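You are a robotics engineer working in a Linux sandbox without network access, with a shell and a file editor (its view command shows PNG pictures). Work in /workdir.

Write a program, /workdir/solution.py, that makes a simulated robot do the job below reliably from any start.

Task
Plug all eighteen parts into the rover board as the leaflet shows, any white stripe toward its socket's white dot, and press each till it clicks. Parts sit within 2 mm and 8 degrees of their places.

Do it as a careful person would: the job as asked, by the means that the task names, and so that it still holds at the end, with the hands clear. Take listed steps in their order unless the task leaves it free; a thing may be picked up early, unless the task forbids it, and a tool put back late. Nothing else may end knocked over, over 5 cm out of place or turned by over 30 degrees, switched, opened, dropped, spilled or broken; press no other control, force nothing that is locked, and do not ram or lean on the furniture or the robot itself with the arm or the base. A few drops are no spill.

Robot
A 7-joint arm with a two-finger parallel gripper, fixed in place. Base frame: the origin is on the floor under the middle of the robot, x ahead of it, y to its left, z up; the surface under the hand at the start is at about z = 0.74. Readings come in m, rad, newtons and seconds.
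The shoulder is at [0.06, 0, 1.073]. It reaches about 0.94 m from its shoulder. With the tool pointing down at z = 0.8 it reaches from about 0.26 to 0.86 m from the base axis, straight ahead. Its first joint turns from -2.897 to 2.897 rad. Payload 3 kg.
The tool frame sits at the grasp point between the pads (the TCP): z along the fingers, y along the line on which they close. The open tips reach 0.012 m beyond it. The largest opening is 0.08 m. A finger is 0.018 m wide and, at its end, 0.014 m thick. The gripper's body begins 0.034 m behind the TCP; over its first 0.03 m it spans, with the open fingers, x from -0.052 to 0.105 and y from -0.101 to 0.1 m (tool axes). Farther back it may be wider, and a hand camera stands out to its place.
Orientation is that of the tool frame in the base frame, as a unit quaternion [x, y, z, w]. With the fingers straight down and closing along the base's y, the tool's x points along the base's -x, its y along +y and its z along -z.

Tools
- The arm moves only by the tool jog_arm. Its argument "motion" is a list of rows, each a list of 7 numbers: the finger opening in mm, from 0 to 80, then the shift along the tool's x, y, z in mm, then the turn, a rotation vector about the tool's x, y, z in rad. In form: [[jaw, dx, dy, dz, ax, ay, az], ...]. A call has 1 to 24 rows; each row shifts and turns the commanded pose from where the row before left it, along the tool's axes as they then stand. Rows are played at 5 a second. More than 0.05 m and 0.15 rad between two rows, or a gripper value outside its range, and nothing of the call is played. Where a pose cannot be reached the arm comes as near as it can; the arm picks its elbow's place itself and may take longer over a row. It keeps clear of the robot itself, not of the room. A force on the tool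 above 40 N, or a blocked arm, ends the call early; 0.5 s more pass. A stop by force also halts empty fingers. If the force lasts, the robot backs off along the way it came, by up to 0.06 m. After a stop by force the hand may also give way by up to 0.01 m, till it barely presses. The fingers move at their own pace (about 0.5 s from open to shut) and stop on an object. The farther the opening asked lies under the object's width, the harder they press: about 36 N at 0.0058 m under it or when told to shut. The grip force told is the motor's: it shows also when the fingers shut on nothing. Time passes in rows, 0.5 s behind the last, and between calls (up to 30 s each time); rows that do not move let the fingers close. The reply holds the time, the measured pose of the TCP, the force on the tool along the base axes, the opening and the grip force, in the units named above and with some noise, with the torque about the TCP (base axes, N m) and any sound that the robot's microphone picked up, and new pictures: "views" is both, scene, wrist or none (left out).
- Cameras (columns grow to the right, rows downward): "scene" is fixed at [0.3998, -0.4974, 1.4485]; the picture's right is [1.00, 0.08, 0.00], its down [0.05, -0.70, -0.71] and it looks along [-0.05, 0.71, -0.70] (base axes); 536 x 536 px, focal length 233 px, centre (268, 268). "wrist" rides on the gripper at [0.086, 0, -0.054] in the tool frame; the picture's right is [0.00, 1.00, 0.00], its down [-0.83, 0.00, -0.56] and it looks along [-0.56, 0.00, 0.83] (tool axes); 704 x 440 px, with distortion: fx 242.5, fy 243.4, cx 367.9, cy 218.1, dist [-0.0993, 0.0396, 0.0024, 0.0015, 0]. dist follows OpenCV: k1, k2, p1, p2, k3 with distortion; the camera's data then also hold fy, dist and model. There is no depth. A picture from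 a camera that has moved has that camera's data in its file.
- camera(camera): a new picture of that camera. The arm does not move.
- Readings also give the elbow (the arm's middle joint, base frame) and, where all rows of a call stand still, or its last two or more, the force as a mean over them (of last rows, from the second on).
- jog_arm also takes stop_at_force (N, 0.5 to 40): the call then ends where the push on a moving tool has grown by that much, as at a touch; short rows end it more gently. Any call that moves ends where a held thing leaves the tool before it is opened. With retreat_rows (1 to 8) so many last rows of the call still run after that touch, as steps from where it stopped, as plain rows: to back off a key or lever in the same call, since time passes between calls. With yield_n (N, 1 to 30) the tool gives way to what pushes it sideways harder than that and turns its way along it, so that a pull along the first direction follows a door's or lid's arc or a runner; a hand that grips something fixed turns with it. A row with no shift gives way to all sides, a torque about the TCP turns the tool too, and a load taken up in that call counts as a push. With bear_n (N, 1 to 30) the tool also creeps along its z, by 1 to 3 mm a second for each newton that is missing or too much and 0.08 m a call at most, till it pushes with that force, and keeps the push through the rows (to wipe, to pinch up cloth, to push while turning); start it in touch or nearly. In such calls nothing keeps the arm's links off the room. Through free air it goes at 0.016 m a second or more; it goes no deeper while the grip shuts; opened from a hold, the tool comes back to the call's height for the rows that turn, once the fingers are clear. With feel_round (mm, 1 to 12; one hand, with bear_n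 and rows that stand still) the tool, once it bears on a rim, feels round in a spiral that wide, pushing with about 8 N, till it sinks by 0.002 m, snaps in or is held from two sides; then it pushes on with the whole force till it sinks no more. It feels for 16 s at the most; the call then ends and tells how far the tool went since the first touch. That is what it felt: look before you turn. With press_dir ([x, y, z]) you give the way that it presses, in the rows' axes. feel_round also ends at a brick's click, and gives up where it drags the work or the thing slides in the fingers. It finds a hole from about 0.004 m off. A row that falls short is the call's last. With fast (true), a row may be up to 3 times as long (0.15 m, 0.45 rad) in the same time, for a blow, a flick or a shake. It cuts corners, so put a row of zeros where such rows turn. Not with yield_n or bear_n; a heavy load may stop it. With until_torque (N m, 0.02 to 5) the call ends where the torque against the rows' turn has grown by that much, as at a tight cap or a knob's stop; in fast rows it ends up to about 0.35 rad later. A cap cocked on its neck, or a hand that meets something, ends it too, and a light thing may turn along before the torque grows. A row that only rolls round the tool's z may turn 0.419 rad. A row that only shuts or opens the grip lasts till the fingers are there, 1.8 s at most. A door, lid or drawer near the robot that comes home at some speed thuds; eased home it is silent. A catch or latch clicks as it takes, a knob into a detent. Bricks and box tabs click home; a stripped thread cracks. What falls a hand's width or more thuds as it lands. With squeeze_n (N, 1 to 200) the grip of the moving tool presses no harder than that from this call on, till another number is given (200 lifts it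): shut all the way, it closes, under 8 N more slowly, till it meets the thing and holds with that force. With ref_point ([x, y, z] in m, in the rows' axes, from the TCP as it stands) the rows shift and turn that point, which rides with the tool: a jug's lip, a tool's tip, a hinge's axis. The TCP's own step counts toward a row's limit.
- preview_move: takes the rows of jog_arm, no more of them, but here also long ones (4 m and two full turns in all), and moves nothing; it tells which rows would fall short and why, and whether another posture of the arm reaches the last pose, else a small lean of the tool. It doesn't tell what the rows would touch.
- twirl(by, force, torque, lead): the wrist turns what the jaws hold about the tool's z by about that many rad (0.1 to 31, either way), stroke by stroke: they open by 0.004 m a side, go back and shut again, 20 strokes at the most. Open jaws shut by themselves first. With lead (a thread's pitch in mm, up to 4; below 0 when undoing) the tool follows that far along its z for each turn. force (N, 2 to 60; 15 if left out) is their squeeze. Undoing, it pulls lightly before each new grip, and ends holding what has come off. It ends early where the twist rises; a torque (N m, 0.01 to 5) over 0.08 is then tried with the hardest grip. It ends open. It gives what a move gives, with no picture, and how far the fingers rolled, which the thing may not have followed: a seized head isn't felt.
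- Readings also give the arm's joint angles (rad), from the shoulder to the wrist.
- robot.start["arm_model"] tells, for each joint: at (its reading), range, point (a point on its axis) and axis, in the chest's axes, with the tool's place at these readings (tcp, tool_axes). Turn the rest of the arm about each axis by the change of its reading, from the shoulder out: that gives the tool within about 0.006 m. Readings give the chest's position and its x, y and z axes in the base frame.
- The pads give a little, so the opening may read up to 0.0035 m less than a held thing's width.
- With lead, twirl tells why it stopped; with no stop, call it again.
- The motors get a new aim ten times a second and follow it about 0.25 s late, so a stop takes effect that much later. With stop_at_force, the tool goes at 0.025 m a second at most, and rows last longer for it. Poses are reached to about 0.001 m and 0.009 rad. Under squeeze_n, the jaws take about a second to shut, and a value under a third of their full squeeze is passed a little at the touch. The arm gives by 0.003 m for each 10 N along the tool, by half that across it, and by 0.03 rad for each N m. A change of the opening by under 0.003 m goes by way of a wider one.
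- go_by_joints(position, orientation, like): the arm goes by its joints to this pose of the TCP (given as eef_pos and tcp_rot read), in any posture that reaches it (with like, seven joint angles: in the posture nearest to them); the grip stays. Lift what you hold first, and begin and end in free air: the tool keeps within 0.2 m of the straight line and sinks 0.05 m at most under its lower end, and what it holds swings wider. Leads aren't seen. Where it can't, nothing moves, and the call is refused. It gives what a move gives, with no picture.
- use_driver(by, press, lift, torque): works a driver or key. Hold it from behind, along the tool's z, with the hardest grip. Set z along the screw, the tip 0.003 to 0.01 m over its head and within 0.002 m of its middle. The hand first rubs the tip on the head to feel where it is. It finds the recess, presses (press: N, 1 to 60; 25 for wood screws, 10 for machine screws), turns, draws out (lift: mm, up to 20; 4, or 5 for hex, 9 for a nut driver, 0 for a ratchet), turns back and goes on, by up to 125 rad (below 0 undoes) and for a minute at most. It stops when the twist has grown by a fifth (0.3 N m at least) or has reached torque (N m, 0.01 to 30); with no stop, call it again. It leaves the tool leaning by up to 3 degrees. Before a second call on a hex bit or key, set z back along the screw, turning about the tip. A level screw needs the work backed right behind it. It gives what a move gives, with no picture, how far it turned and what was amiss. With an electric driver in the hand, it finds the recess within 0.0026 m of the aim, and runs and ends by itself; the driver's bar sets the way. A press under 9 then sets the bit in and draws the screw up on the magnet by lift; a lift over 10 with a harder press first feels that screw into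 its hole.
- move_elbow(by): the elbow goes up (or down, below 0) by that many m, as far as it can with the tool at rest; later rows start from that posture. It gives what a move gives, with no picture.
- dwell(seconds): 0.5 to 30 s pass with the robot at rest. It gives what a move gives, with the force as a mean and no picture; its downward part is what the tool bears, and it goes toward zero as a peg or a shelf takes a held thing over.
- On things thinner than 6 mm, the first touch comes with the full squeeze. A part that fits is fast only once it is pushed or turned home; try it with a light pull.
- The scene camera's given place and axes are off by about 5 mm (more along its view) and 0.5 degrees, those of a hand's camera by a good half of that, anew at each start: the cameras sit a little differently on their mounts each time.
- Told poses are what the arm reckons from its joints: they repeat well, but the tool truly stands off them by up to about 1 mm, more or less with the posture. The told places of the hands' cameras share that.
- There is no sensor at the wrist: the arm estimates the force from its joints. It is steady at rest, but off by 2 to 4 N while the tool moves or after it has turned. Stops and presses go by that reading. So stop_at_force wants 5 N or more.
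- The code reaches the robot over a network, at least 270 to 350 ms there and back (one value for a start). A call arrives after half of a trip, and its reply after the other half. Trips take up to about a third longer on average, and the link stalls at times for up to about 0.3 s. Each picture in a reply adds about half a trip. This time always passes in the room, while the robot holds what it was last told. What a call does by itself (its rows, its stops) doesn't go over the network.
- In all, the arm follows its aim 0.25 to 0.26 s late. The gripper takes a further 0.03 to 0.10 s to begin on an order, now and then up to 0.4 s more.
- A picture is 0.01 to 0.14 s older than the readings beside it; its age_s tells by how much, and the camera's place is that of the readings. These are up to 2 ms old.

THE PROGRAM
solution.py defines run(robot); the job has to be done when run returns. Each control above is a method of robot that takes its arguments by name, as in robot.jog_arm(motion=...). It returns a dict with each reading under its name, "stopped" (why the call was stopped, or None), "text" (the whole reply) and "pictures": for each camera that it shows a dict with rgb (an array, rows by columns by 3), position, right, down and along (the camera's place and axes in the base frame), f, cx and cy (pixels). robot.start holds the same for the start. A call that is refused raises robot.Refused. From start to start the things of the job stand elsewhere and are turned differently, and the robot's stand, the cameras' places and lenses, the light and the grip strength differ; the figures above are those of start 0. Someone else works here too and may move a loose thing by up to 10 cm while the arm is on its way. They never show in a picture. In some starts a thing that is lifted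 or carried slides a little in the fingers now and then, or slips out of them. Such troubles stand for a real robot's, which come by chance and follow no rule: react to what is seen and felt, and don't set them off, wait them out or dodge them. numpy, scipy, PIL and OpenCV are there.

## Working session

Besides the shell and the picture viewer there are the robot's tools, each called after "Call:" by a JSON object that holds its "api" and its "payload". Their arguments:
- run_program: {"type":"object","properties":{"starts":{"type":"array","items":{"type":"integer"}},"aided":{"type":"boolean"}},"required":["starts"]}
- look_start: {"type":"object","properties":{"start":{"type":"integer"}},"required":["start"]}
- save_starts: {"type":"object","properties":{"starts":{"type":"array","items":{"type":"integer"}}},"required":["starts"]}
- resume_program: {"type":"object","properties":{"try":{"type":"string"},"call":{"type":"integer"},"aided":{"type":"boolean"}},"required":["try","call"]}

Start 0 reads:
time: 0.0
eef_pos: [0.2166, 0.5148, 1.063]
tcp_rot: [0.0, 1.0, 0.0, 0.0]
ft_force: [0.0, 0.0, 0.0]
moment: [0.0, 0.0, 0.0]
width: 0.0801
grasp_force: 0.1
joint angles: [1.267, -0.019, 0.009, 2.114, 0.0, 1.047, 1.276]
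elbow: [0.0822, 0.0729, 1.3909]
chest position: [0.0001, 0.0, 1.0732]
chest axes: [[1.0, 0.0, 0.0], [0.0, 1.0, 0.0], [0.0, 0.0, 1.0]]
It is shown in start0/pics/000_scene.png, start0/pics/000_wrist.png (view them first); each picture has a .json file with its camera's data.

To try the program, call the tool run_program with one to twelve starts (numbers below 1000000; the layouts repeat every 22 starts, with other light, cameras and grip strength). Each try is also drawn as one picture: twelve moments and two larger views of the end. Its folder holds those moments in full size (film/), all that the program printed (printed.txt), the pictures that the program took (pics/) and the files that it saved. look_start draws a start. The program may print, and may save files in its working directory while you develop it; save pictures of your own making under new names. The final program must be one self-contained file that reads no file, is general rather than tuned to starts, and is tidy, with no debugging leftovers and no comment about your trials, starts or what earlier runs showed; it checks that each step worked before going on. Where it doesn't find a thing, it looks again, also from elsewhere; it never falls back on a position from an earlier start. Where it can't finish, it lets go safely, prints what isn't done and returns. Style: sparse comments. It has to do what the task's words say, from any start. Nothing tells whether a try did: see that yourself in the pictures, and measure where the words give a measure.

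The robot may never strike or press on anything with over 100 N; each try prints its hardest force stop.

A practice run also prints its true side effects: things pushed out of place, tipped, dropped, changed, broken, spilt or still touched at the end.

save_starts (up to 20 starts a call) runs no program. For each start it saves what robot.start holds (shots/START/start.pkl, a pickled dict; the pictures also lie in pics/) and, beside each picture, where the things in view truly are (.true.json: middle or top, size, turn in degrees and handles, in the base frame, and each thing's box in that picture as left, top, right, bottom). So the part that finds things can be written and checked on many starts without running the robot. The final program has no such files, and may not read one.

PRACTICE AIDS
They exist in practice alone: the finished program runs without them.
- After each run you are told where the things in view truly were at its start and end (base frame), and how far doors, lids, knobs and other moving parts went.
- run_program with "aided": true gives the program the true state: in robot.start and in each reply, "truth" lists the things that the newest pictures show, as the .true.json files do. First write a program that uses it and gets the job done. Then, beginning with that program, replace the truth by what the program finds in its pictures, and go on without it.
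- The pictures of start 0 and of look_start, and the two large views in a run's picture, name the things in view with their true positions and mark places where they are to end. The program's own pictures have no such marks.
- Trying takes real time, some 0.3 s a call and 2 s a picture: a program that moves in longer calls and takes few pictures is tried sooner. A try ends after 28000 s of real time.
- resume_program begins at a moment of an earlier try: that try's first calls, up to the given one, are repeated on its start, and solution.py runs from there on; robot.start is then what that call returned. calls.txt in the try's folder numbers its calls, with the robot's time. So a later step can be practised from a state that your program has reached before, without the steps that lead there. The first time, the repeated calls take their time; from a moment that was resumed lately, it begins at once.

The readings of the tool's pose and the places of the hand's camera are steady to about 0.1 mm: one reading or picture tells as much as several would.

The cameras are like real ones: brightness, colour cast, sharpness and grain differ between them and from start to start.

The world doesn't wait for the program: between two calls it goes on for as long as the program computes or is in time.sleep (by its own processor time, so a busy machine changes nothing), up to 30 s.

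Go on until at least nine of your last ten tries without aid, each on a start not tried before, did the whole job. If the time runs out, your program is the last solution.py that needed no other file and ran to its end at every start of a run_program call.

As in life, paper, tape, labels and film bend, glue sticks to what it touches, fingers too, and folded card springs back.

```bash
cd /workdir; ls -laR . | head -50; cat start0/pics/*.json; nproc; free -g; python3 -V; pip list 2>/dev/null
```

```text
.:
total 16
drwxr-xr-x  4 agent agent 4096 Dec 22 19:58 .
drwxr-xr-x 22 root  root  4096 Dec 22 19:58 ..
drwxr-xr-x  2 agent agent 4096 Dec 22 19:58 pics
drwxr-xr-x  3 agent agent 4096 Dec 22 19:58 start0

./pics:
total 8
drwxr-xr-x 2 agent agent 4096 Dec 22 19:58 .
drwxr-xr-x 4 agent agent 4096 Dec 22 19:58 ..

./start0:
total 12
drwxr-xr-x 3 agent agent 4096 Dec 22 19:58 .
drwxr-xr-x 4 agent agent 4096 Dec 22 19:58 ..
drwxr-xr-x 2 agent agent 4096 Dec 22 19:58 pics

./start0/pics:
total 816
drwxr-xr-x 2 agent agent   4096 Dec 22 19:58 .
drwxr-xr-x 3 agent agent   4096 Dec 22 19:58 ..
-rw-r--r-- 1 agent agent    198 Jan  1  1970 000_scene.json
-rw-r--r-- 1 agent agent 357739 Jan  1  1970 000_scene.png
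-rw-r--r-- 1 agent agent    275 Jan  1  1970 000_wrist.json
-rw-r--r-- 1 agent agent 455215 Jan  1  1970 000_wrist.png
{"position": [0.3998, -0.4974, 1.4485], "right": [0.9971, 0.0757, 0.0], "down": [0.0531, -0.6999, -0.7123], "along": [-0.0539, 0.7102, -0.7019], "f": 233.3, "cx": 268.0, "cy": 268.0, "age_s": 0.068}{"position": [0.1312, 0.5144, 1.1163], "right": [0.0007, 1.0, -0.0006], "down": [0.8274, -0.0002, 0.5617], "along": [0.5617, -0.0008, -0.8274], "f": 242.5, "cx": 367.9, "cy": 218.1, "fy": 243.4, "dist": [-0.0993, 0.0396, 0.0024, 0.0015, 0], "model": "radial", "age_s": 0.017}2
               total        used        free      shared  buff/cache   available
Mem:               3           0           3           0           0           3
Swap:              0           0           0
Python 3.13.15
```

View /workdir/start0/pics/000_scene.png

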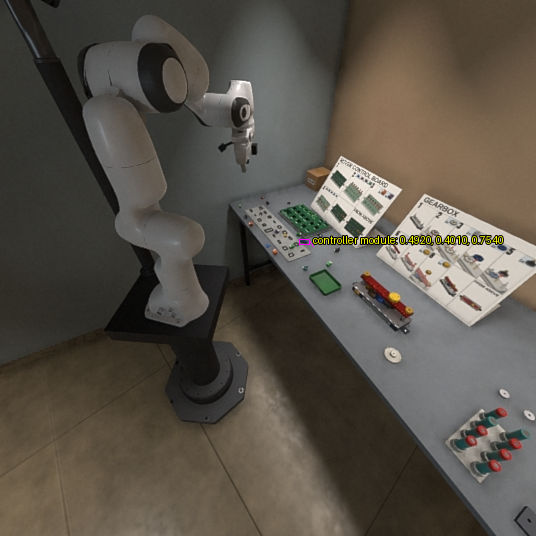

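View /workdir/start0/pics/000_wrist.png

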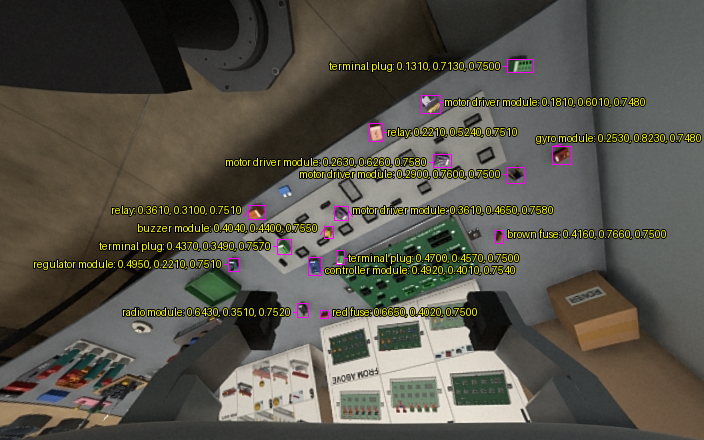

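Call:
{"api": "save_starts", "payload": {"starts": [0,1,2,3,4,5,6,7,8,9,10,11,12,13,14,15,16,17,18,19]}}

```text
shots/0: start.pkl, pics/000_scene.true.json, pics/000_wrist.true.json
shots/1: start.pkl, pics/000_scene.true.json, pics/000_wrist.true.json
shots/2: start.pkl, pics/000_scene.true.json, pics/000_wrist.true.json
shots/3: start.pkl, pics/000_scene.true.json, pics/000_wrist.true.json
shots/4: start.pkl, pics/000_scene.true.json, pics/000_wrist.true.json
shots/5: start.pkl, pics/000_scene.true.json, pics/000_wrist.true.json
shots/6: start.pkl, pics/000_scene.true.json, pics/000_wrist.true.json
shots/7: start.pkl, pics/000_scene.true.json, pics/000_wrist.true.json
shots/8: start.pkl, pics/000_scene.true.json, pics/000_wrist.true.json
shots/9: start.pkl, pics/000_scene.true.json, pics/000_wrist.true.json
shots/10: start.pkl, pics/000_scene.true.json, pics/000_wrist.true.json
shots/11: start.pkl, pics/000_scene.true.json, pics/000_wrist.true.json
shots/12: start.pkl, pics/000_scene.true.json, pics/000_wrist.true.json
shots/13: start.pkl, pics/000_scene.true.json, pics/000_wrist.true.json
shots/14: start.pkl, pics/000_scene.true.json, pics/000_wrist.true.json
shots/15: start.pkl, pics/000_scene.true.json, pics/000_wrist.true.json
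shots/16: start.pkl, pics/000_scene.true.json, pics/000_wrist.true.json
shots/17: start.pkl, pics/000_scene.true.json, pics/000_wrist.true.json
shots/18: start.pkl, pics/000_scene.true.json, pics/000_wrist.true.json
shots/19: start.pkl, pics/000_scene.true.json, pics/000_wrist.true.json
```

```bash
cd /workdir; python3 -c "
import numpy, scipy, PIL, cv2
print(numpy.__version__, scipy.__version__, PIL.__version__, cv2.__version__)
"; python3 -c "import matplotlib" ; python3 -c "import torch"; python3 -c "import sklearn"; which gcc g++ cc; lscpu | head -30
```

```text
2.3.5 1.16.1 12.3.0 4.12.0Traceback (most recent call last):
  File "<string>", line 1, in <module>
    import matplotlib
ModuleNotFoundError: No module named 'matplotlib'
Traceback (most recent call last):
  File "<string>", line 1, in <module>
    import torch
ModuleNotFoundError: No module named 'torch'
Traceback (most recent call last):
  File "<string>", line 1, in <module>
    import sklearn
ModuleNotFoundError: No module named 'sklearn'
which: no gcc in (/usr/local/sbin:/usr/local/bin:/usr/sbin:/usr/bin:/sbin:/bin)
which: no g++ in (/usr/local/sbin:/usr/local/bin:/usr/sbin:/usr/bin:/sbin:/bin)
which: no cc in (/usr/local/sbin:/usr/local/bin:/usr/sbin:/usr/bin:/sbin:/bin)
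bash: lscpu: command not found
```

View /workdir/shots/0/pics/000_wrist.png

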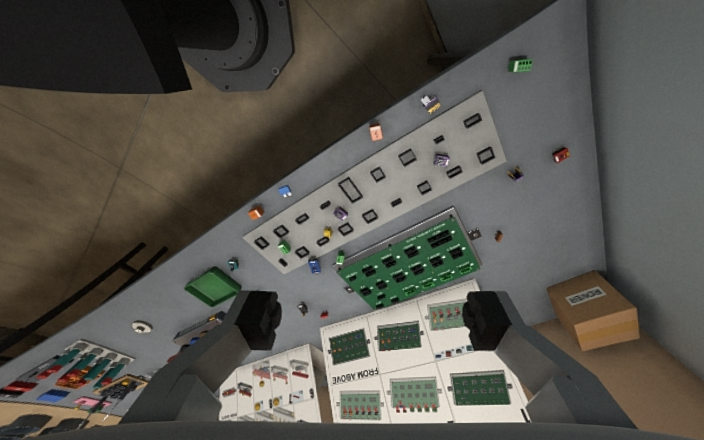

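```bash
cd /workdir; python3 -c "
import json,pickle
for s in range(20):
    d=pickle.load(open(f'shots/{s}/start.pkl','rb'))
    print('START',s,d['eef_pos'],d['tcp_rot'],d['chest position'],d['joint angles'])
    w=d['pictures']['wrist']; print('   ',w['f'],w['fy'],w['cx'],w['cy'],w['dist'],w['rgb'].shape,w['position']-d['eef_pos'],w['along'])
    if s<5:
      for t in json.load(open(f'shots/{s}/pics/000_wrist.true.json'))['things']:
        print('     ',t['name'],t['centre'],t['size'],t['yaw'],t['tilt'],t['foot_top_z'],[k for k in t if k not in ('name','centre','size','yaw','tilt','foot_top_z','box')])
"
python3 -c "
import cv2,numpy as np
for k in range(0,20,6):
    ims=[cv2.imread(f'shots/{s}/pics/000_wrist.png') for s in range(k,min(k+6,20))]
    while len(ims)<6: ims.append(ims[0]*0)
    cv2.imwrite(f'/tmp/m{k}.png',np.vstack([np.hstack(ims[i:i+2]) for i in (0,2,4)]))
"
```

```text
START 0 [0.2166, 0.5148, 1.063] [0.0, 1.0, 0.0, 0.0] [0.0001, 0.0, 1.0732] [1.267, -0.019, 0.009, 2.114, 0.0, 1.047, 1.276]
    242.5 243.4 367.9 218.1 [-0.0993  0.0396  0.0024  0.0015  0.    ] (440, 704, 3) [-0.0854 -0.0004  0.0533] [ 5.617e-01 -8.000e-04 -8.274e-01]
      controller module [0.492, 0.401, 0.754] [0.046, 0.019, 0.018] 1.0 15 [0.739, 0.769] []
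      gyro module [0.253, 0.823, 0.748] [0.021, 0.017, 0.017] 128.0 0 [0.74, 0.757] []
      radio module [0.643, 0.351, 0.752] [0.03, 0.017, 0.025] 15.0 0 [0.74, 0.765] []
      regulator module [0.495, 0.221, 0.751] [0.023, 0.018, 0.022] -6.0 0 [0.74, 0.762] []
      buzzer module [0.404, 0.44, 0.755] [0.016, 0.016, 0.018] 5.0 93 [0.746, 0.763] []
      motor driver module [0.181, 0.601, 0.748] [0.021, 0.016, 0.023] -50.0 90 [0.74, 0.756] []
      motor driver module [0.29, 0.76, 0.75] [0.021, 0.016, 0.023] 41.0 83 [0.739, 0.762] []
      motor driver module [0.263, 0.626, 0.758] [0.021, 0.016, 0.023] -99.0 0 [0.747, 0.77] []
      motor driver module [0.361, 0.465, 0.758] [0.021, 0.016, 0.023] -134.0 0 [0.747, 0.77] []
      relay [0.221, 0.524, 0.751] [0.02, 0.016, 0.022] 13.0 0 [0.74, 0.762] []
      relay [0.361, 0.31, 0.751] [0.02, 0.016, 0.022] -67.0 0 [0.74, 0.762] []
      terminal plug [0.47, 0.457, 0.75] [0.023, 0.013, 0.02] 167.0 0 [0.74, 0.76] []
      terminal plug [0.131, 0.713, 0.75] [0.023, 0.013, 0.02] 96.0 0 [0.74, 0.76] []
      terminal plug [0.437, 0.349, 0.757] [0.023, 0.013, 0.02] 24.0 0 [0.747, 0.767] []
      brown fuse [0.416, 0.766, 0.75] [0.019, 0.006, 0.02] -4.0 0 [0.74, 0.759] []
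      red fuse [0.665, 0.402, 0.75] [0.019, 0.006, 0.02] -66.0 0 [0.74, 0.759] []
START 1 [0.5429, 0.0745, 1.0745] [0.0, 1.0, 0.0, 0.0] [-0.0001, 0.0, 1.073] [0.15, -0.178, 0.003, 2.262, 0.0, 1.056, 0.154]
    242.5 243.4 367.9 218.1 [-0.0993  0.0396  0.0024  0.0015  0.    ] (440, 704, 3) [-0.087   0.      0.0534] [ 5.624e-01  1.000e-04 -8.269e-01]
      gyro module [0.453, 0.295, 0.755] [0.021, 0.017, 0.017] -18.0 0 [0.747, 0.764] []
      radio module [0.565, 0.225, 0.752] [0.03, 0.017, 0.025] 133.0 0 [0.74, 0.765] []
      regulator module [0.429, 0.232, 0.758] [0.023, 0.018, 0.022] 142.0 0 [0.747, 0.769] []
      buzzer module [0.368, 0.622, 0.749] [0.016, 0.016, 0.018] -63.0 0 [0.74, 0.758] []
      motor driver module [0.34, 0.57, 0.749] [0.021, 0.016, 0.023] -47.0 138 [0.733, 0.764] []
      motor driver module [0.634, 0.17, 0.751] [0.021, 0.016, 0.023] 108.0 0 [0.74, 0.763] []
      motor driver module [0.374, 0.206, 0.758] [0.021, 0.016, 0.023] -119.0 0 [0.747, 0.77] []
      relay [0.542, 0.285, 0.75] [0.02, 0.016, 0.022] 157.0 90 [0.74, 0.76] []
      relay [0.485, 0.103, 0.751] [0.02, 0.016, 0.022] 137.0 0 [0.74, 0.762] []
      terminal plug [0.423, 0.182, 0.753] [0.023, 0.013, 0.02] -149.0 90 [0.747, 0.76] []
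      terminal plug [0.422, 0.34, 0.757] [0.023, 0.013, 0.02] 109.0 0 [0.747, 0.767] []
      red fuse [0.367, 0.334, 0.757] [0.019, 0.006, 0.02] 25.0 0 [0.747, 0.766] []
      blue fuse [0.327, 0.422, 0.757] [0.019, 0.006, 0.02] 143.0 0 [0.747, 0.766] []
      thumb nut [0.712, -0.011, 0.822] [0.022, 0.021, 0.012] -58.0 0 [0.816, 0.828] []
      scrap tray [0.572, 0.004, 0.751] [0.11, 0.085, 0.022] -58.0 0 [0.74, 0.762] []
      red bridge [0.761, -0.089, 0.81] [0.208, 0.03, 0.012] -58.0 0 [0.804, 0.816] []
START 2 [0.4394, 0.3044, 1.0865] [0.0, 1.0, 0.0, 0.0] [0.0002, -0.0001, 1.0731] [0.67, -0.194, 0.007, 2.248, 0.002, 1.087, 0.675]
    242.5 243.4 367.9 218.1 [-0.0993  0.0396  0.0024  0.0015  0.    ] (440, 704, 3) [-0.0857 -0.0005  0.0534] [ 0.5613 -0.0011 -0.8276]
      controller module [0.651, 0.278, 0.749] [0.046, 0.019, 0.018] -53.0 0 [0.74, 0.758] []
      gyro module [0.333, 0.293, 0.75] [0.021, 0.017, 0.017] 20.0 83 [0.739, 0.761] []
      radio module [0.564, 0.337, 0.752] [0.03, 0.017, 0.025] -77.0 0 [0.74, 0.765] []
      regulator module [0.465, 0.375, 0.751] [0.023, 0.018, 0.022] -173.0 79 [0.738, 0.764] []
      buzzer module [0.213, 0.436, 0.749] [0.016, 0.016, 0.018] 36.0 0 [0.74, 0.758] []
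      motor driver module [0.195, 0.796, 0.751] [0.021, 0.016, 0.023] 176.0 0 [0.74, 0.763] []
      motor driver module [0.551, 0.268, 0.751] [0.021, 0.016, 0.023] 22.0 0 [0.74, 0.763] []
      motor driver module [0.384, 0.364, 0.758] [0.021, 0.016, 0.023] 164.0 0 [0.747, 0.77] []
      motor driver module [0.414, 0.163, 0.751] [0.021, 0.016, 0.023] 24.0 0 [0.74, 0.763] []
      relay [0.161, 0.528, 0.751] [0.02, 0.016, 0.022] -99.0 0 [0.74, 0.762] []
      relay [0.348, 0.727, 0.751] [0.02, 0.016, 0.022] -15.0 0 [0.74, 0.762] []
      terminal plug [0.271, 0.766, 0.75] [0.023, 0.013, 0.02] -103.0 0 [0.74, 0.76] []
      terminal plug [0.202, 0.646, 0.757] [0.023, 0.013, 0.02] 25.0 0 [0.747, 0.767] []
      terminal plug [0.156, 0.746, 0.75] [0.023, 0.013, 0.02] -81.0 0 [0.74, 0.76] []
      terminal plug [0.195, 0.475, 0.75] [0.023, 0.013, 0.02] 160.0 0 [0.74, 0.76] []
      brown fuse [0.262, 0.561, 0.757] [0.019, 0.006, 0.02] -49.0 0 [0.747, 0.766] []
START 3 [0.4564, -0.0147, 1.0625] [0.0, 1.0, 0.0, 0.0] [0.0, 0.0001, 1.0729] [-0.002, -0.454, -0.033, 2.555, -0.016, 1.038, -0.023]
    242.5 243.4 367.9 218.1 [-0.0993  0.0396  0.0024  0.0015  0.    ] (440, 704, 3) [-0.0863 -0.0006  0.0536] [ 5.631e-01  2.000e-04 -8.264e-01]
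      controller module [0.283, 0.456, 0.756] [0.046, 0.019, 0.018] 168.0 0 [0.747, 0.765] []
      gyro module [0.48, 0.313, 0.747] [0.021, 0.017, 0.017] 152.0 169 [0.737, 0.758] []
      radio module [0.588, 0.227, 0.752] [0.03, 0.017, 0.025] 173.0 0 [0.74, 0.765] []
      regulator module [0.311, 0.241, 0.751] [0.023, 0.018, 0.022] -96.0 0 [0.74, 0.762] []
      motor driver module [0.42, 0.375, 0.748] [0.021, 0.016, 0.023] -66.0 90 [0.74, 0.756] []
      motor driver module [0.336, 0.302, 0.761] [0.021, 0.016, 0.023] 114.0 0 [0.75, 0.773] []
      relay [0.219, 0.411, 0.748] [0.02, 0.016, 0.022] -92.0 90 [0.74, 0.756] []
      terminal plug [0.354, 0.478, 0.753] [0.023, 0.013, 0.02] 73.0 51 [0.737, 0.77] []
      terminal plug [0.581, 0.342, 0.75] [0.023, 0.013, 0.02] -131.0 0 [0.74, 0.76] []
      terminal plug [0.263, 0.318, 0.75] [0.023, 0.013, 0.02] -50.0 0 [0.74, 0.76] []
      terminal plug [0.628, 0.252, 0.75] [0.023, 0.013, 0.02] 34.0 0 [0.74, 0.76] []
      brown fuse [0.353, 0.15, 0.743] [0.019, 0.006, 0.02] -7.0 90 [0.74, 0.745] []
      red fuse [0.511, 0.187, 0.75] [0.019, 0.006, 0.02] -61.0 0 [0.74, 0.759] []
      blue fuse [0.383, 0.444, 0.75] [0.019, 0.006, 0.02] -62.0 0 [0.74, 0.759] []
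      thumb nut [0.676, 0.024, 0.822] [0.022, 0.021, 0.012] -58.0 0 [0.816, 0.828] []
      scrap tray [0.536, 0.04, 0.751] [0.11, 0.085, 0.022] -58.0 0 [0.74, 0.762] []
START 4 [0.5403, 0.0827, 1.0077] [0.0, 1.0, 0.0, 0.0] [-0.0, -0.0, 1.0729] [0.161, -0.099, 0.009, 2.36, 0.002, 0.881, 0.169]
    242.5 243.4 367.9 218.1 [-0.0993  0.0396  0.0024  0.0015  0.    ] (440, 704, 3) [-0.0869 -0.0009  0.0533] [ 5.611e-01 -3.000e-04 -8.278e-01]
      controller module [0.348, 0.515, 0.757] [0.046, 0.019, 0.018] -122.0 3 [0.747, 0.767] []
      gyro module [0.455, 0.189, 0.748] [0.021, 0.017, 0.017] 155.0 86 [0.739, 0.757] []
      radio module [0.614, 0.328, 0.752] [0.03, 0.017, 0.025] -48.0 0 [0.74, 0.765] []
      regulator module [0.525, 0.323, 0.751] [0.023, 0.018, 0.022] -34.0 0 [0.74, 0.762] []
      motor driver module [0.409, 0.322, 0.758] [0.021, 0.016, 0.023] 141.0 0 [0.747, 0.77] []
      relay [0.45, 0.359, 0.755] [0.02, 0.016, 0.022] 111.0 90 [0.747, 0.763] []
      terminal plug [0.593, 0.182, 0.75] [0.023, 0.013, 0.02] 140.0 0 [0.74, 0.76] []
      terminal plug [0.35, 0.252, 0.75] [0.023, 0.013, 0.02] -114.0 0 [0.74, 0.76] []
      brown fuse [0.345, 0.351, 0.757] [0.019, 0.006, 0.02] 143.0 0 [0.747, 0.766] []
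      red fuse [0.655, 0.274, 0.75] [0.019, 0.006, 0.02] 70.0 0 [0.74, 0.759] []
      thumb nut [0.712, 0.059, 0.822] [0.022, 0.021, 0.012] -58.0 0 [0.816, 0.828] []
      scrap tray [0.572, 0.075, 0.751] [0.11, 0.085, 0.022] -58.0 0 [0.74, 0.762] []
      red bridge [0.761, -0.018, 0.81] [0.208, 0.03, 0.012] -58.0 0 [0.804, 0.816] []
      stripped gear [0.743, 0.01, 0.781] [0.048, 0.048, 0.018] -58.0 0 [0.772, 0.79] []
      round horn [0.778, -0.046, 0.826] [0.034, 0.034, 0.013] -58.0 0 [0.819, 0.832] []
      blue gear [0.761, -0.018, 0.792] [0.048, 0.048, 0.021] -58.0 0 [0.782, 0.803] []
START 5 [0.087, 0.4087, 1.0508] [0.0, 1.0, 0.001, 0.0] [0.0001, -0.0001, 1.0731] [1.25, -0.408, 0.244, 2.539, 0.115, 1.002, 1.412]
    242.5 243.4 367.9 218.1 [-0.0993  0.0396  0.0024  0.0015  0.    ] (440, 704, 3) [-0.0868  0.0009  0.0531] [ 5.622e-01  4.000e-04 -8.270e-01]
START 6 [0.4658, 0.2783, 1.0421] [0.0, 1.0, 0.0, 0.0] [-0.0, -0.0, 1.0731] [0.6, -0.131, 0.0, 2.3, 0.0, 0.974, 0.6]
    242.5 243.4 367.9 218.1 [-0.0993  0.0396  0.0024  0.0015  0.    ] (440, 704, 3) [-0.0867  0.0002  0.0537] [ 5.628e-01 -4.000e-04 -8.265e-01]
START 7 [0.471, 0.2577, 1.0721] [0.0, 1.0, 0.0, 0.0] [0.0, 0.0001, 1.0731] [0.525, -0.185, 0.033, 2.276, 0.007, 1.049, 0.555]
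    242.5 243.4 367.9 218.1 [-0.0993  0.0396  0.0024  0.0015  0.    ] (440, 704, 3) [-0.0865  0.0004  0.0537] [ 5.607e-01 -7.000e-04 -8.280e-01]
START 8 [0.1741, 0.4398, 1.0009] [0.0, 1.0, 0.0, 0.0] [-0.0001, -0.0001, 1.0731] [1.304, -0.185, 0.014, 2.475, 0.003, 0.852, 1.314]
    242.5 243.4 367.9 218.1 [-0.0993  0.0396  0.0024  0.0015  0.    ] (440, 704, 3) [-0.0868  0.0007  0.0536] [ 0.5628  0.0009 -0.8266]
START 9 [0.4588, 0.1572, 0.9871] [0.0, 1.0, 0.0, 0.0] [0.0001, -0.0001, 1.073] [0.368, -0.237, 0.007, 2.569, 0.002, 0.81, 0.374]
    242.5 243.4 367.9 218.1 [-0.0993  0.0396  0.0024  0.0015  0.    ] (440, 704, 3) [-0.0868 -0.0009  0.0535] [ 5.615e-01 -6.000e-04 -8.274e-01]
START 10 [0.2459, 0.4145, 1.0854] [0.0, 1.0, 0.0, 0.0] [0.0001, 0.0, 1.0729] [1.14, -0.291, 0.009, 2.349, 0.003, 1.084, 1.147]
    242.5 243.4 367.9 218.1 [-0.0993  0.0396  0.0024  0.0015  0.    ] (440, 704, 3) [-0.0868 -0.0005  0.0536] [ 0.5622  0.0012 -0.827 ]
START 11 [0.0601, 0.4059, 1.0025] [0.0, 1.0, -0.001, 0.0] [-0.0001, -0.0, 1.073] [1.248, -0.353, 0.325, 2.618, 0.145, 0.866, 1.459]
    242.5 243.4 367.9 218.1 [-0.0993  0.0396  0.0024  0.0015  0.    ] (440, 704, 3) [-0.0868 -0.0004  0.0532] [ 0.5625 -0.0024 -0.8268]
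START 12 [0.3881, 0.2914, 1.0447] [0.0, 1.0, 0.0, 0.0] [0.0001, -0.0, 1.073] [0.724, -0.297, 0.002, 2.464, 0.0, 0.974, 0.726]
    242.5 243.4 367.9 218.1 [-0.0993  0.0396  0.0024  0.0015  0.    ] (440, 704, 3) [-0.0853 -0.0009  0.0519] [ 0.5626 -0.0014 -0.8268]
START 13 [0.4704, 0.1182, 1.046] [0.0, 1.0, 0.0, 0.0] [-0.0, -0.0, 1.073] [0.276, -0.333, 0.003, 2.496, 0.002, 0.979, 0.279]
    242.5 243.4 367.9 218.1 [-0.0993  0.0396  0.0024  0.0015  0.    ] (440, 704, 3) [-0.087  -0.0002  0.0531] [ 5.626e-01 -4.000e-04 -8.267e-01]
START 14 [0.1389, 0.4481, 1.053] [0.0, 1.0, 0.0, 0.0] [-0.0, 0.0001, 1.0731] [1.375, -0.257, 0.021, 2.402, 0.007, 0.995, 1.391]
    242.5 243.4 367.9 218.1 [-0.0993  0.0396  0.0024  0.0015  0.    ] (440, 704, 3) [-0.0863  0.0007  0.0533] [ 0.5627 -0.001  -0.8267]
START 15 [0.3911, 0.1247, 1.0768] [0.0, 1.0, 0.0, 0.0] [-0.0001, 0.0, 1.0729] [0.424, -0.618, -0.058, 2.642, -0.037, 1.115, 0.393]
    242.5 243.4 367.9 218.1 [-0.0993  0.0396  0.0024  0.0015  0.    ] (440, 704, 3) [-0.0871 -0.0001  0.0534] [ 0.5627 -0.0015 -0.8267]
START 16 [0.4803, 0.0744, 1.0305] [0.001, 1.0, 0.0, 0.003] [-0.0001, 0.0002, 1.0729] [0.169, -0.318, 0.005, 2.524, 0.002, 0.93, 0.175]
    242.5 243.4 367.9 218.1 [-0.0993  0.0396  0.0024  0.0015  0.    ] (440, 704, 3) [-0.0857  0.0001  0.0532] [ 5.648e-01 -2.000e-04 -8.252e-01]
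START 17 [0.4324, 0.2204, 1.0028] [0.0, 1.0, 0.001, 0.001] [-0.0, 0.0001, 1.073] [0.527, -0.253, 0.007, 2.541, 0.003, 0.852, 0.531]
    242.5 243.4 367.9 218.1 [-0.0993  0.0396  0.0024  0.0015  0.    ] (440, 704, 3) [-0.0868 -0.0005  0.0532] [ 0.5635  0.002  -0.8262]
START 18 [0.3688, 0.314, 1.05] [0.001, 1.0, -0.001, -0.001] [0.0, 0.0001, 1.0729] [0.791, -0.295, 0.002, 2.449, 0.002, 0.991, 0.792]
    242.5 243.4 367.9 218.1 [-0.0993  0.0396  0.0024  0.0015  0.    ] (440, 704, 3) [-0.0861  0.0012  0.0536] [ 0.5608 -0.002  -0.828 ]
START 19 [0.0517, 0.4601, 0.9991] [0.001, 1.0, 0.0, 0.0] [-0.0001, 0.0, 1.0729] [1.168, -0.18, 0.419, 2.457, 0.096, 0.85, 1.517]
    242.5 243.4 367.9 218.1 [-0.0993  0.0396  0.0024  0.0015  0.    ] (440, 704, 3) [-0.0868 -0.0005  0.0534] [ 0.5626  0.0009 -0.8267]
```

View /tmp/m0.png

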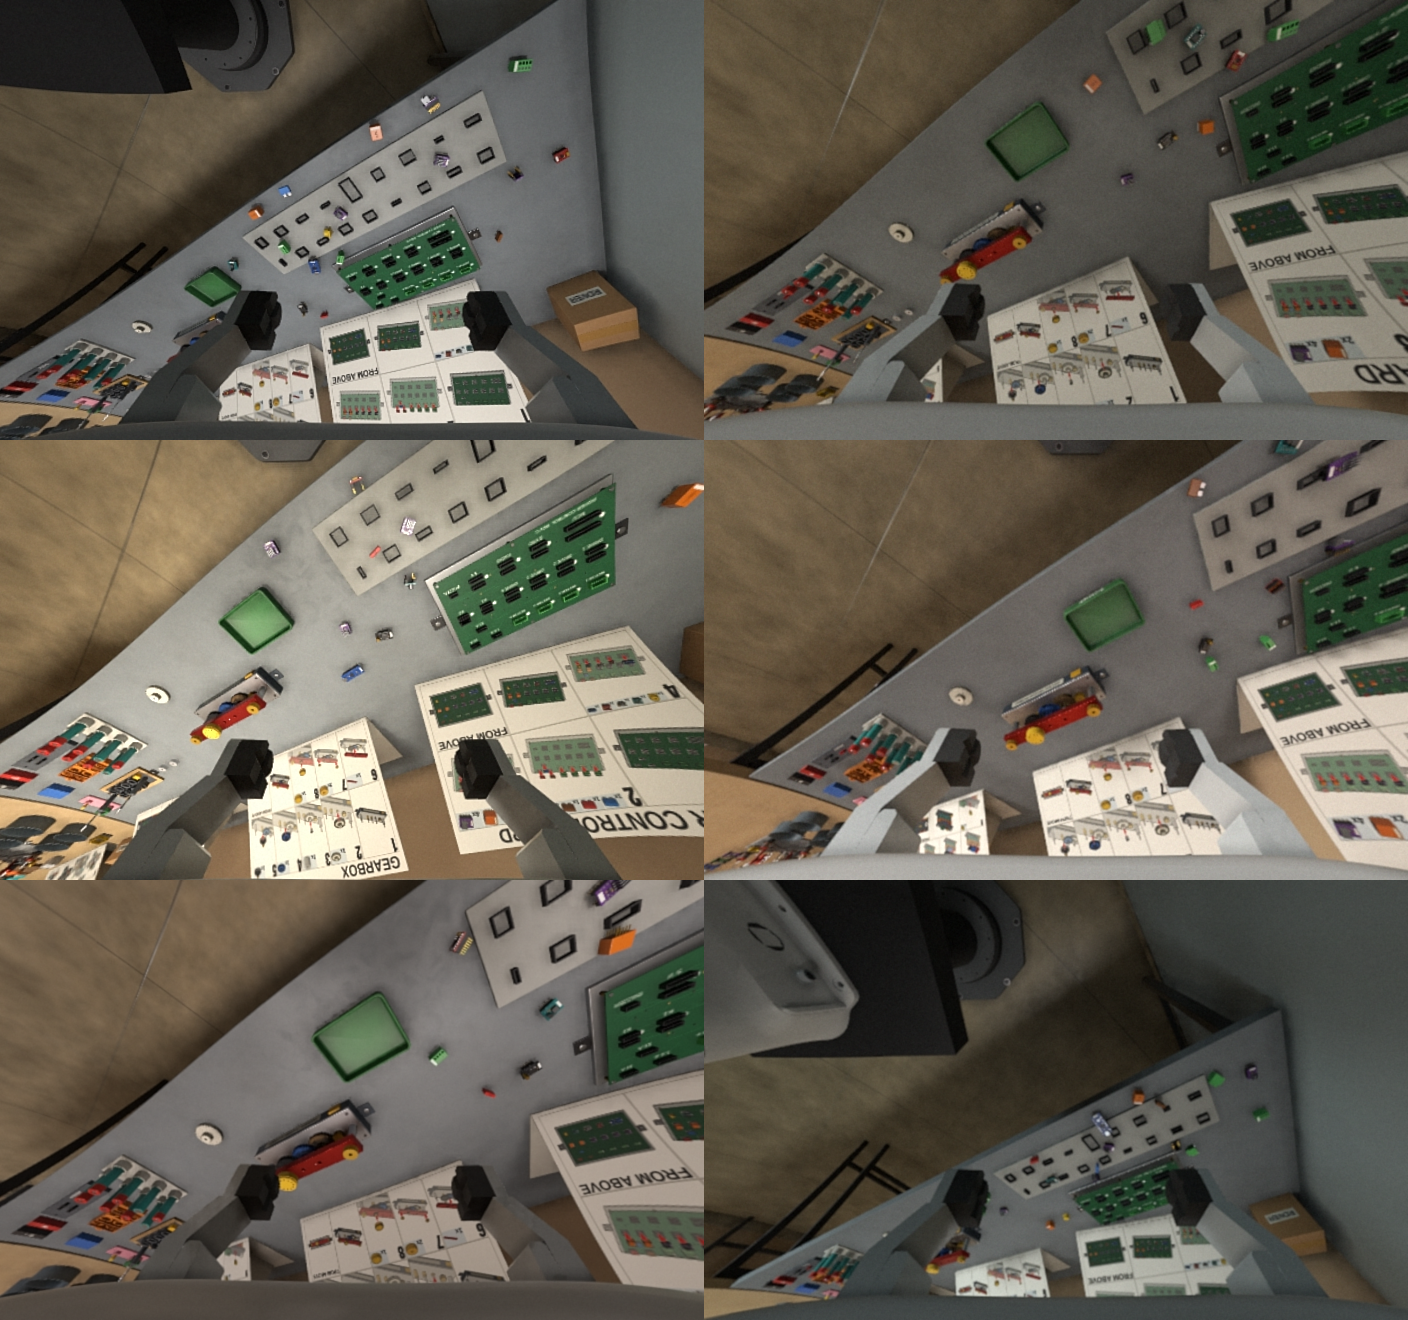

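Call:
{"api": "look_start", "payload": {"start": 2}}

```text
time: 0.0
eef_pos: [0.4394, 0.3044, 1.0865]
tcp_rot: [0.0, 1.0, 0.0, 0.0]
ft_force: [0.0, 0.0, 0.0]
moment: [0.0, 0.0, 0.0]
width: 0.08
grasp_force: 0.0
joint angles: [0.67, -0.194, 0.007, 2.248, 0.002, 1.087, 0.675]
elbow: [0.0759, 0.0128, 1.3989]
chest position: [0.0002, -0.0001, 1.0731]
chest axes: [[1.0, 0.0, 0.0], [0.0, 1.0, 0.0], [0.0, 0.0, 1.0]]
pictures: runs/002_start2/pics/000_scene.png, runs/002_start2/pics/000_wrist.png
```

```bash
cd /workdir; python3 -c "
import json,pickle,collections
c=collections.Counter()
for s in range(20):
    seen={}
    for cam in ('wrist','scene'):
      for t in json.load(open(f'shots/{s}/pics/000_{cam}.true.json'))['things']:
        seen[tuple(t['centre'])]=t
    print(s,len(seen),[(t['name'][:5],t['tilt']) for t in seen.values() if t['tilt']>0])
    for t in seen.values(): c[(t['name'],tuple(t['size']))]+=1
for k,v in sorted(c.items()): print(k,v)
"
```

```text
0 16 [('contr', 15), ('buzze', 93), ('motor', 90), ('motor', 83)]
1 16 [('motor', 138), ('relay', 90), ('termi', 90)]
2 16 [('gyro ', 83), ('regul', 79)]
3 16 [('gyro ', 169), ('motor', 90), ('relay', 90), ('termi', 51), ('brown', 90)]
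4 16 [('contr', 3), ('gyro ', 86), ('relay', 90)]
5 16 [('contr', 19), ('radio', 63), ('motor', 83), ('termi', 101), ('termi', 90)]
6 16 [('contr', 5), ('regul', 82), ('motor', 111), ('relay', 4), ('termi', 90)]
7 16 [('buzze', 93), ('motor', 90), ('relay', 90), ('brown', 90)]
8 16 [('contr', 3)]
9 16 [('motor', 90), ('relay', 90)]
10 16 [('gyro ', 169), ('buzze', 180)]
11 16 [('motor', 63), ('brown', 90)]
12 16 [('motor', 90), ('termi', 90)]
13 16 [('regul', 126), ('motor', 90), ('motor', 90), ('brown', 90)]
14 16 [('contr', 18)]
15 16 [('regul', 11), ('motor', 90), ('termi', 90), ('termi', 5)]
16 16 [('contr', 9), ('motor', 17), ('termi', 24), ('red f', 7)]
17 16 [('buzze', 180), ('motor', 90), ('termi', 90), ('termi', 90)]
18 16 [('gyro ', 11), ('buzze', 180), ('motor', 90)]
19 16 [('relay', 90), ('relay', 90), ('termi', 90), ('termi', 90)]
('blue fuse', (0.019, 0.006, 0.02)) 5
('blue gear', (0.048, 0.048, 0.021)) 1
('brown fuse', (0.019, 0.006, 0.02)) 18
('buzzer module', (0.016, 0.016, 0.018)) 17
('controller module', (0.046, 0.019, 0.018)) 18
('gyro module', (0.021, 0.017, 0.017)) 19
('motor driver module', (0.021, 0.016, 0.023)) 71
('radio module', (0.03, 0.017, 0.025)) 20
('red bridge', (0.208, 0.03, 0.012)) 3
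('red fuse', (0.019, 0.006, 0.02)) 8
('regulator module', (0.023, 0.018, 0.022)) 20
('relay', (0.02, 0.016, 0.022)) 37
('round horn', (0.034, 0.034, 0.013)) 1
('scrap tray', (0.11, 0.085, 0.022)) 4
('stripped gear', (0.048, 0.048, 0.018)) 1
('terminal plug', (0.023, 0.013, 0.02)) 73
('thumb nut', (0.022, 0.021, 0.012)) 4
```

View /workdir/runs/002_start2/pics/000_wrist.png

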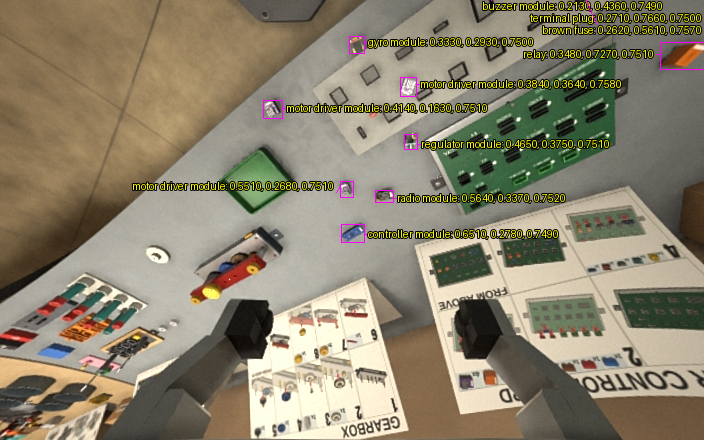

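View /workdir/runs/002_start2/pics/000_scene.png

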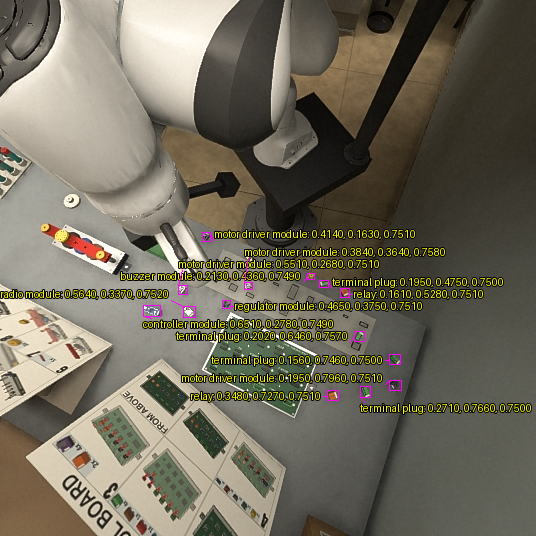

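```bash
mkdir -p /workdir/dev; cd /workdir; cat > dev/cam.py <<'E'
import numpy as np, cv2, json, pickle
class Cam:
    def __init__(s,p):
        s.p=np.array(p['position'],float); R=np.array([p['right'],p['down'],p['along']],float)
        u,_,v=np.linalg.svd(R); s.R=u@v
        s.K=np.array([[p['f'],0,p['cx']],[0,p.get('fy',p['f']),p['cy']],[0,0,1.]]); s.d=np.array(p.get('dist',[0]*5),float)
        s.rgb=p.get('rgb')
    def proj(s,X):
        X=np.asarray(X,float); c=(X-s.p)@s.R.T; x=c[...,0]/c[...,2]; y=c[...,1]/c[...,2]
        k1,k2,p1,p2,k3=s.d; r=x*x+y*y; g=1+r*(k1+r*(k2+r*k3))
        xd=x*g+2*p1*x*y+p2*(r+2*x*x); yd=y*g+p1*(r+2*y*y)+2*p2*x*y
        return np.stack([s.K[0,0]*xd+s.K[0,2],s.K[1,1]*yd+s.K[1,2]],-1)
    def ray(s,uv):
        uv=np.asarray(uv,float).reshape(-1,1,2)
        n=cv2.undistortPointsIter(uv,s.K,s.d,None,None,(3,40,1e-9))[:,0]
        return np.c_[n,np.ones(len(n))]@s.R
    def plane(s,uv,z):
        r=s.ray(uv); return s.p+r*((z-s.p[2])/r[:,2])[:,None]
def load(f):
    p=json.load(open(f[:-4]+'.json')); p['rgb']=cv2.imread(f)[...,::-1].copy(); return Cam(p)
E
python3 -c "
import sys; sys.path.insert(0,'dev')
from cam import *
c=load('shots/0/pics/000_wrist.png')
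print(c.plane([[335,268],[452,209],[481,266],[368,310]],0.755))
print(c.plane([[243,235],[482,90],[506,163],[283,273]],0.747))
print(c.plane([[320,327],[476,279],[585,0],[604,270],[550,290]],0.74))
s=load('shots/0/pics/000_scene.png')
def tri(a,b):
    r1=c.ray(a)[0]; r2=s.ray(b)[0]
    t=np.linalg.lstsq(np.c_[r1,-r2],s.p-c.p,rcond=None)[0]; return c.p+r1*t[0],s.p+r2*t[1]
print(s.plane([[310,207],[368,245]],0.74))
cv2.imwrite('/tmp/a.png',cv2.resize(s.rgb[130:300,220:430,::-1],None,fx=5,fy=5,interpolation=cv2.INTER_CUBIC))
"
```

```text
[[0.50285434 0.44464771 0.755     ]
 [0.35691941 0.66317675 0.755     ]
 [0.49893944 0.75452434 0.755     ]
 [0.64842694 0.51396792 0.755     ]]
[[0.42186867 0.26568493 0.747     ]
 [0.16548416 0.67360457 0.747     ]
 [0.27264551 0.74043096 0.747     ]
 [0.52811363 0.32559866 0.747     ]]
[[0.75005824 0.38059746 0.74      ]
 [0.55621922 0.76416873 0.74      ]
 [0.06930823 0.77457636 0.74      ]
 [0.53141583 1.06619376 0.74      ]
 [0.60082169 0.96603014 0.74      ]]
[[0.55328185 0.74855422 0.74      ]
 [0.81283429 0.41296347 0.74      ]]
```

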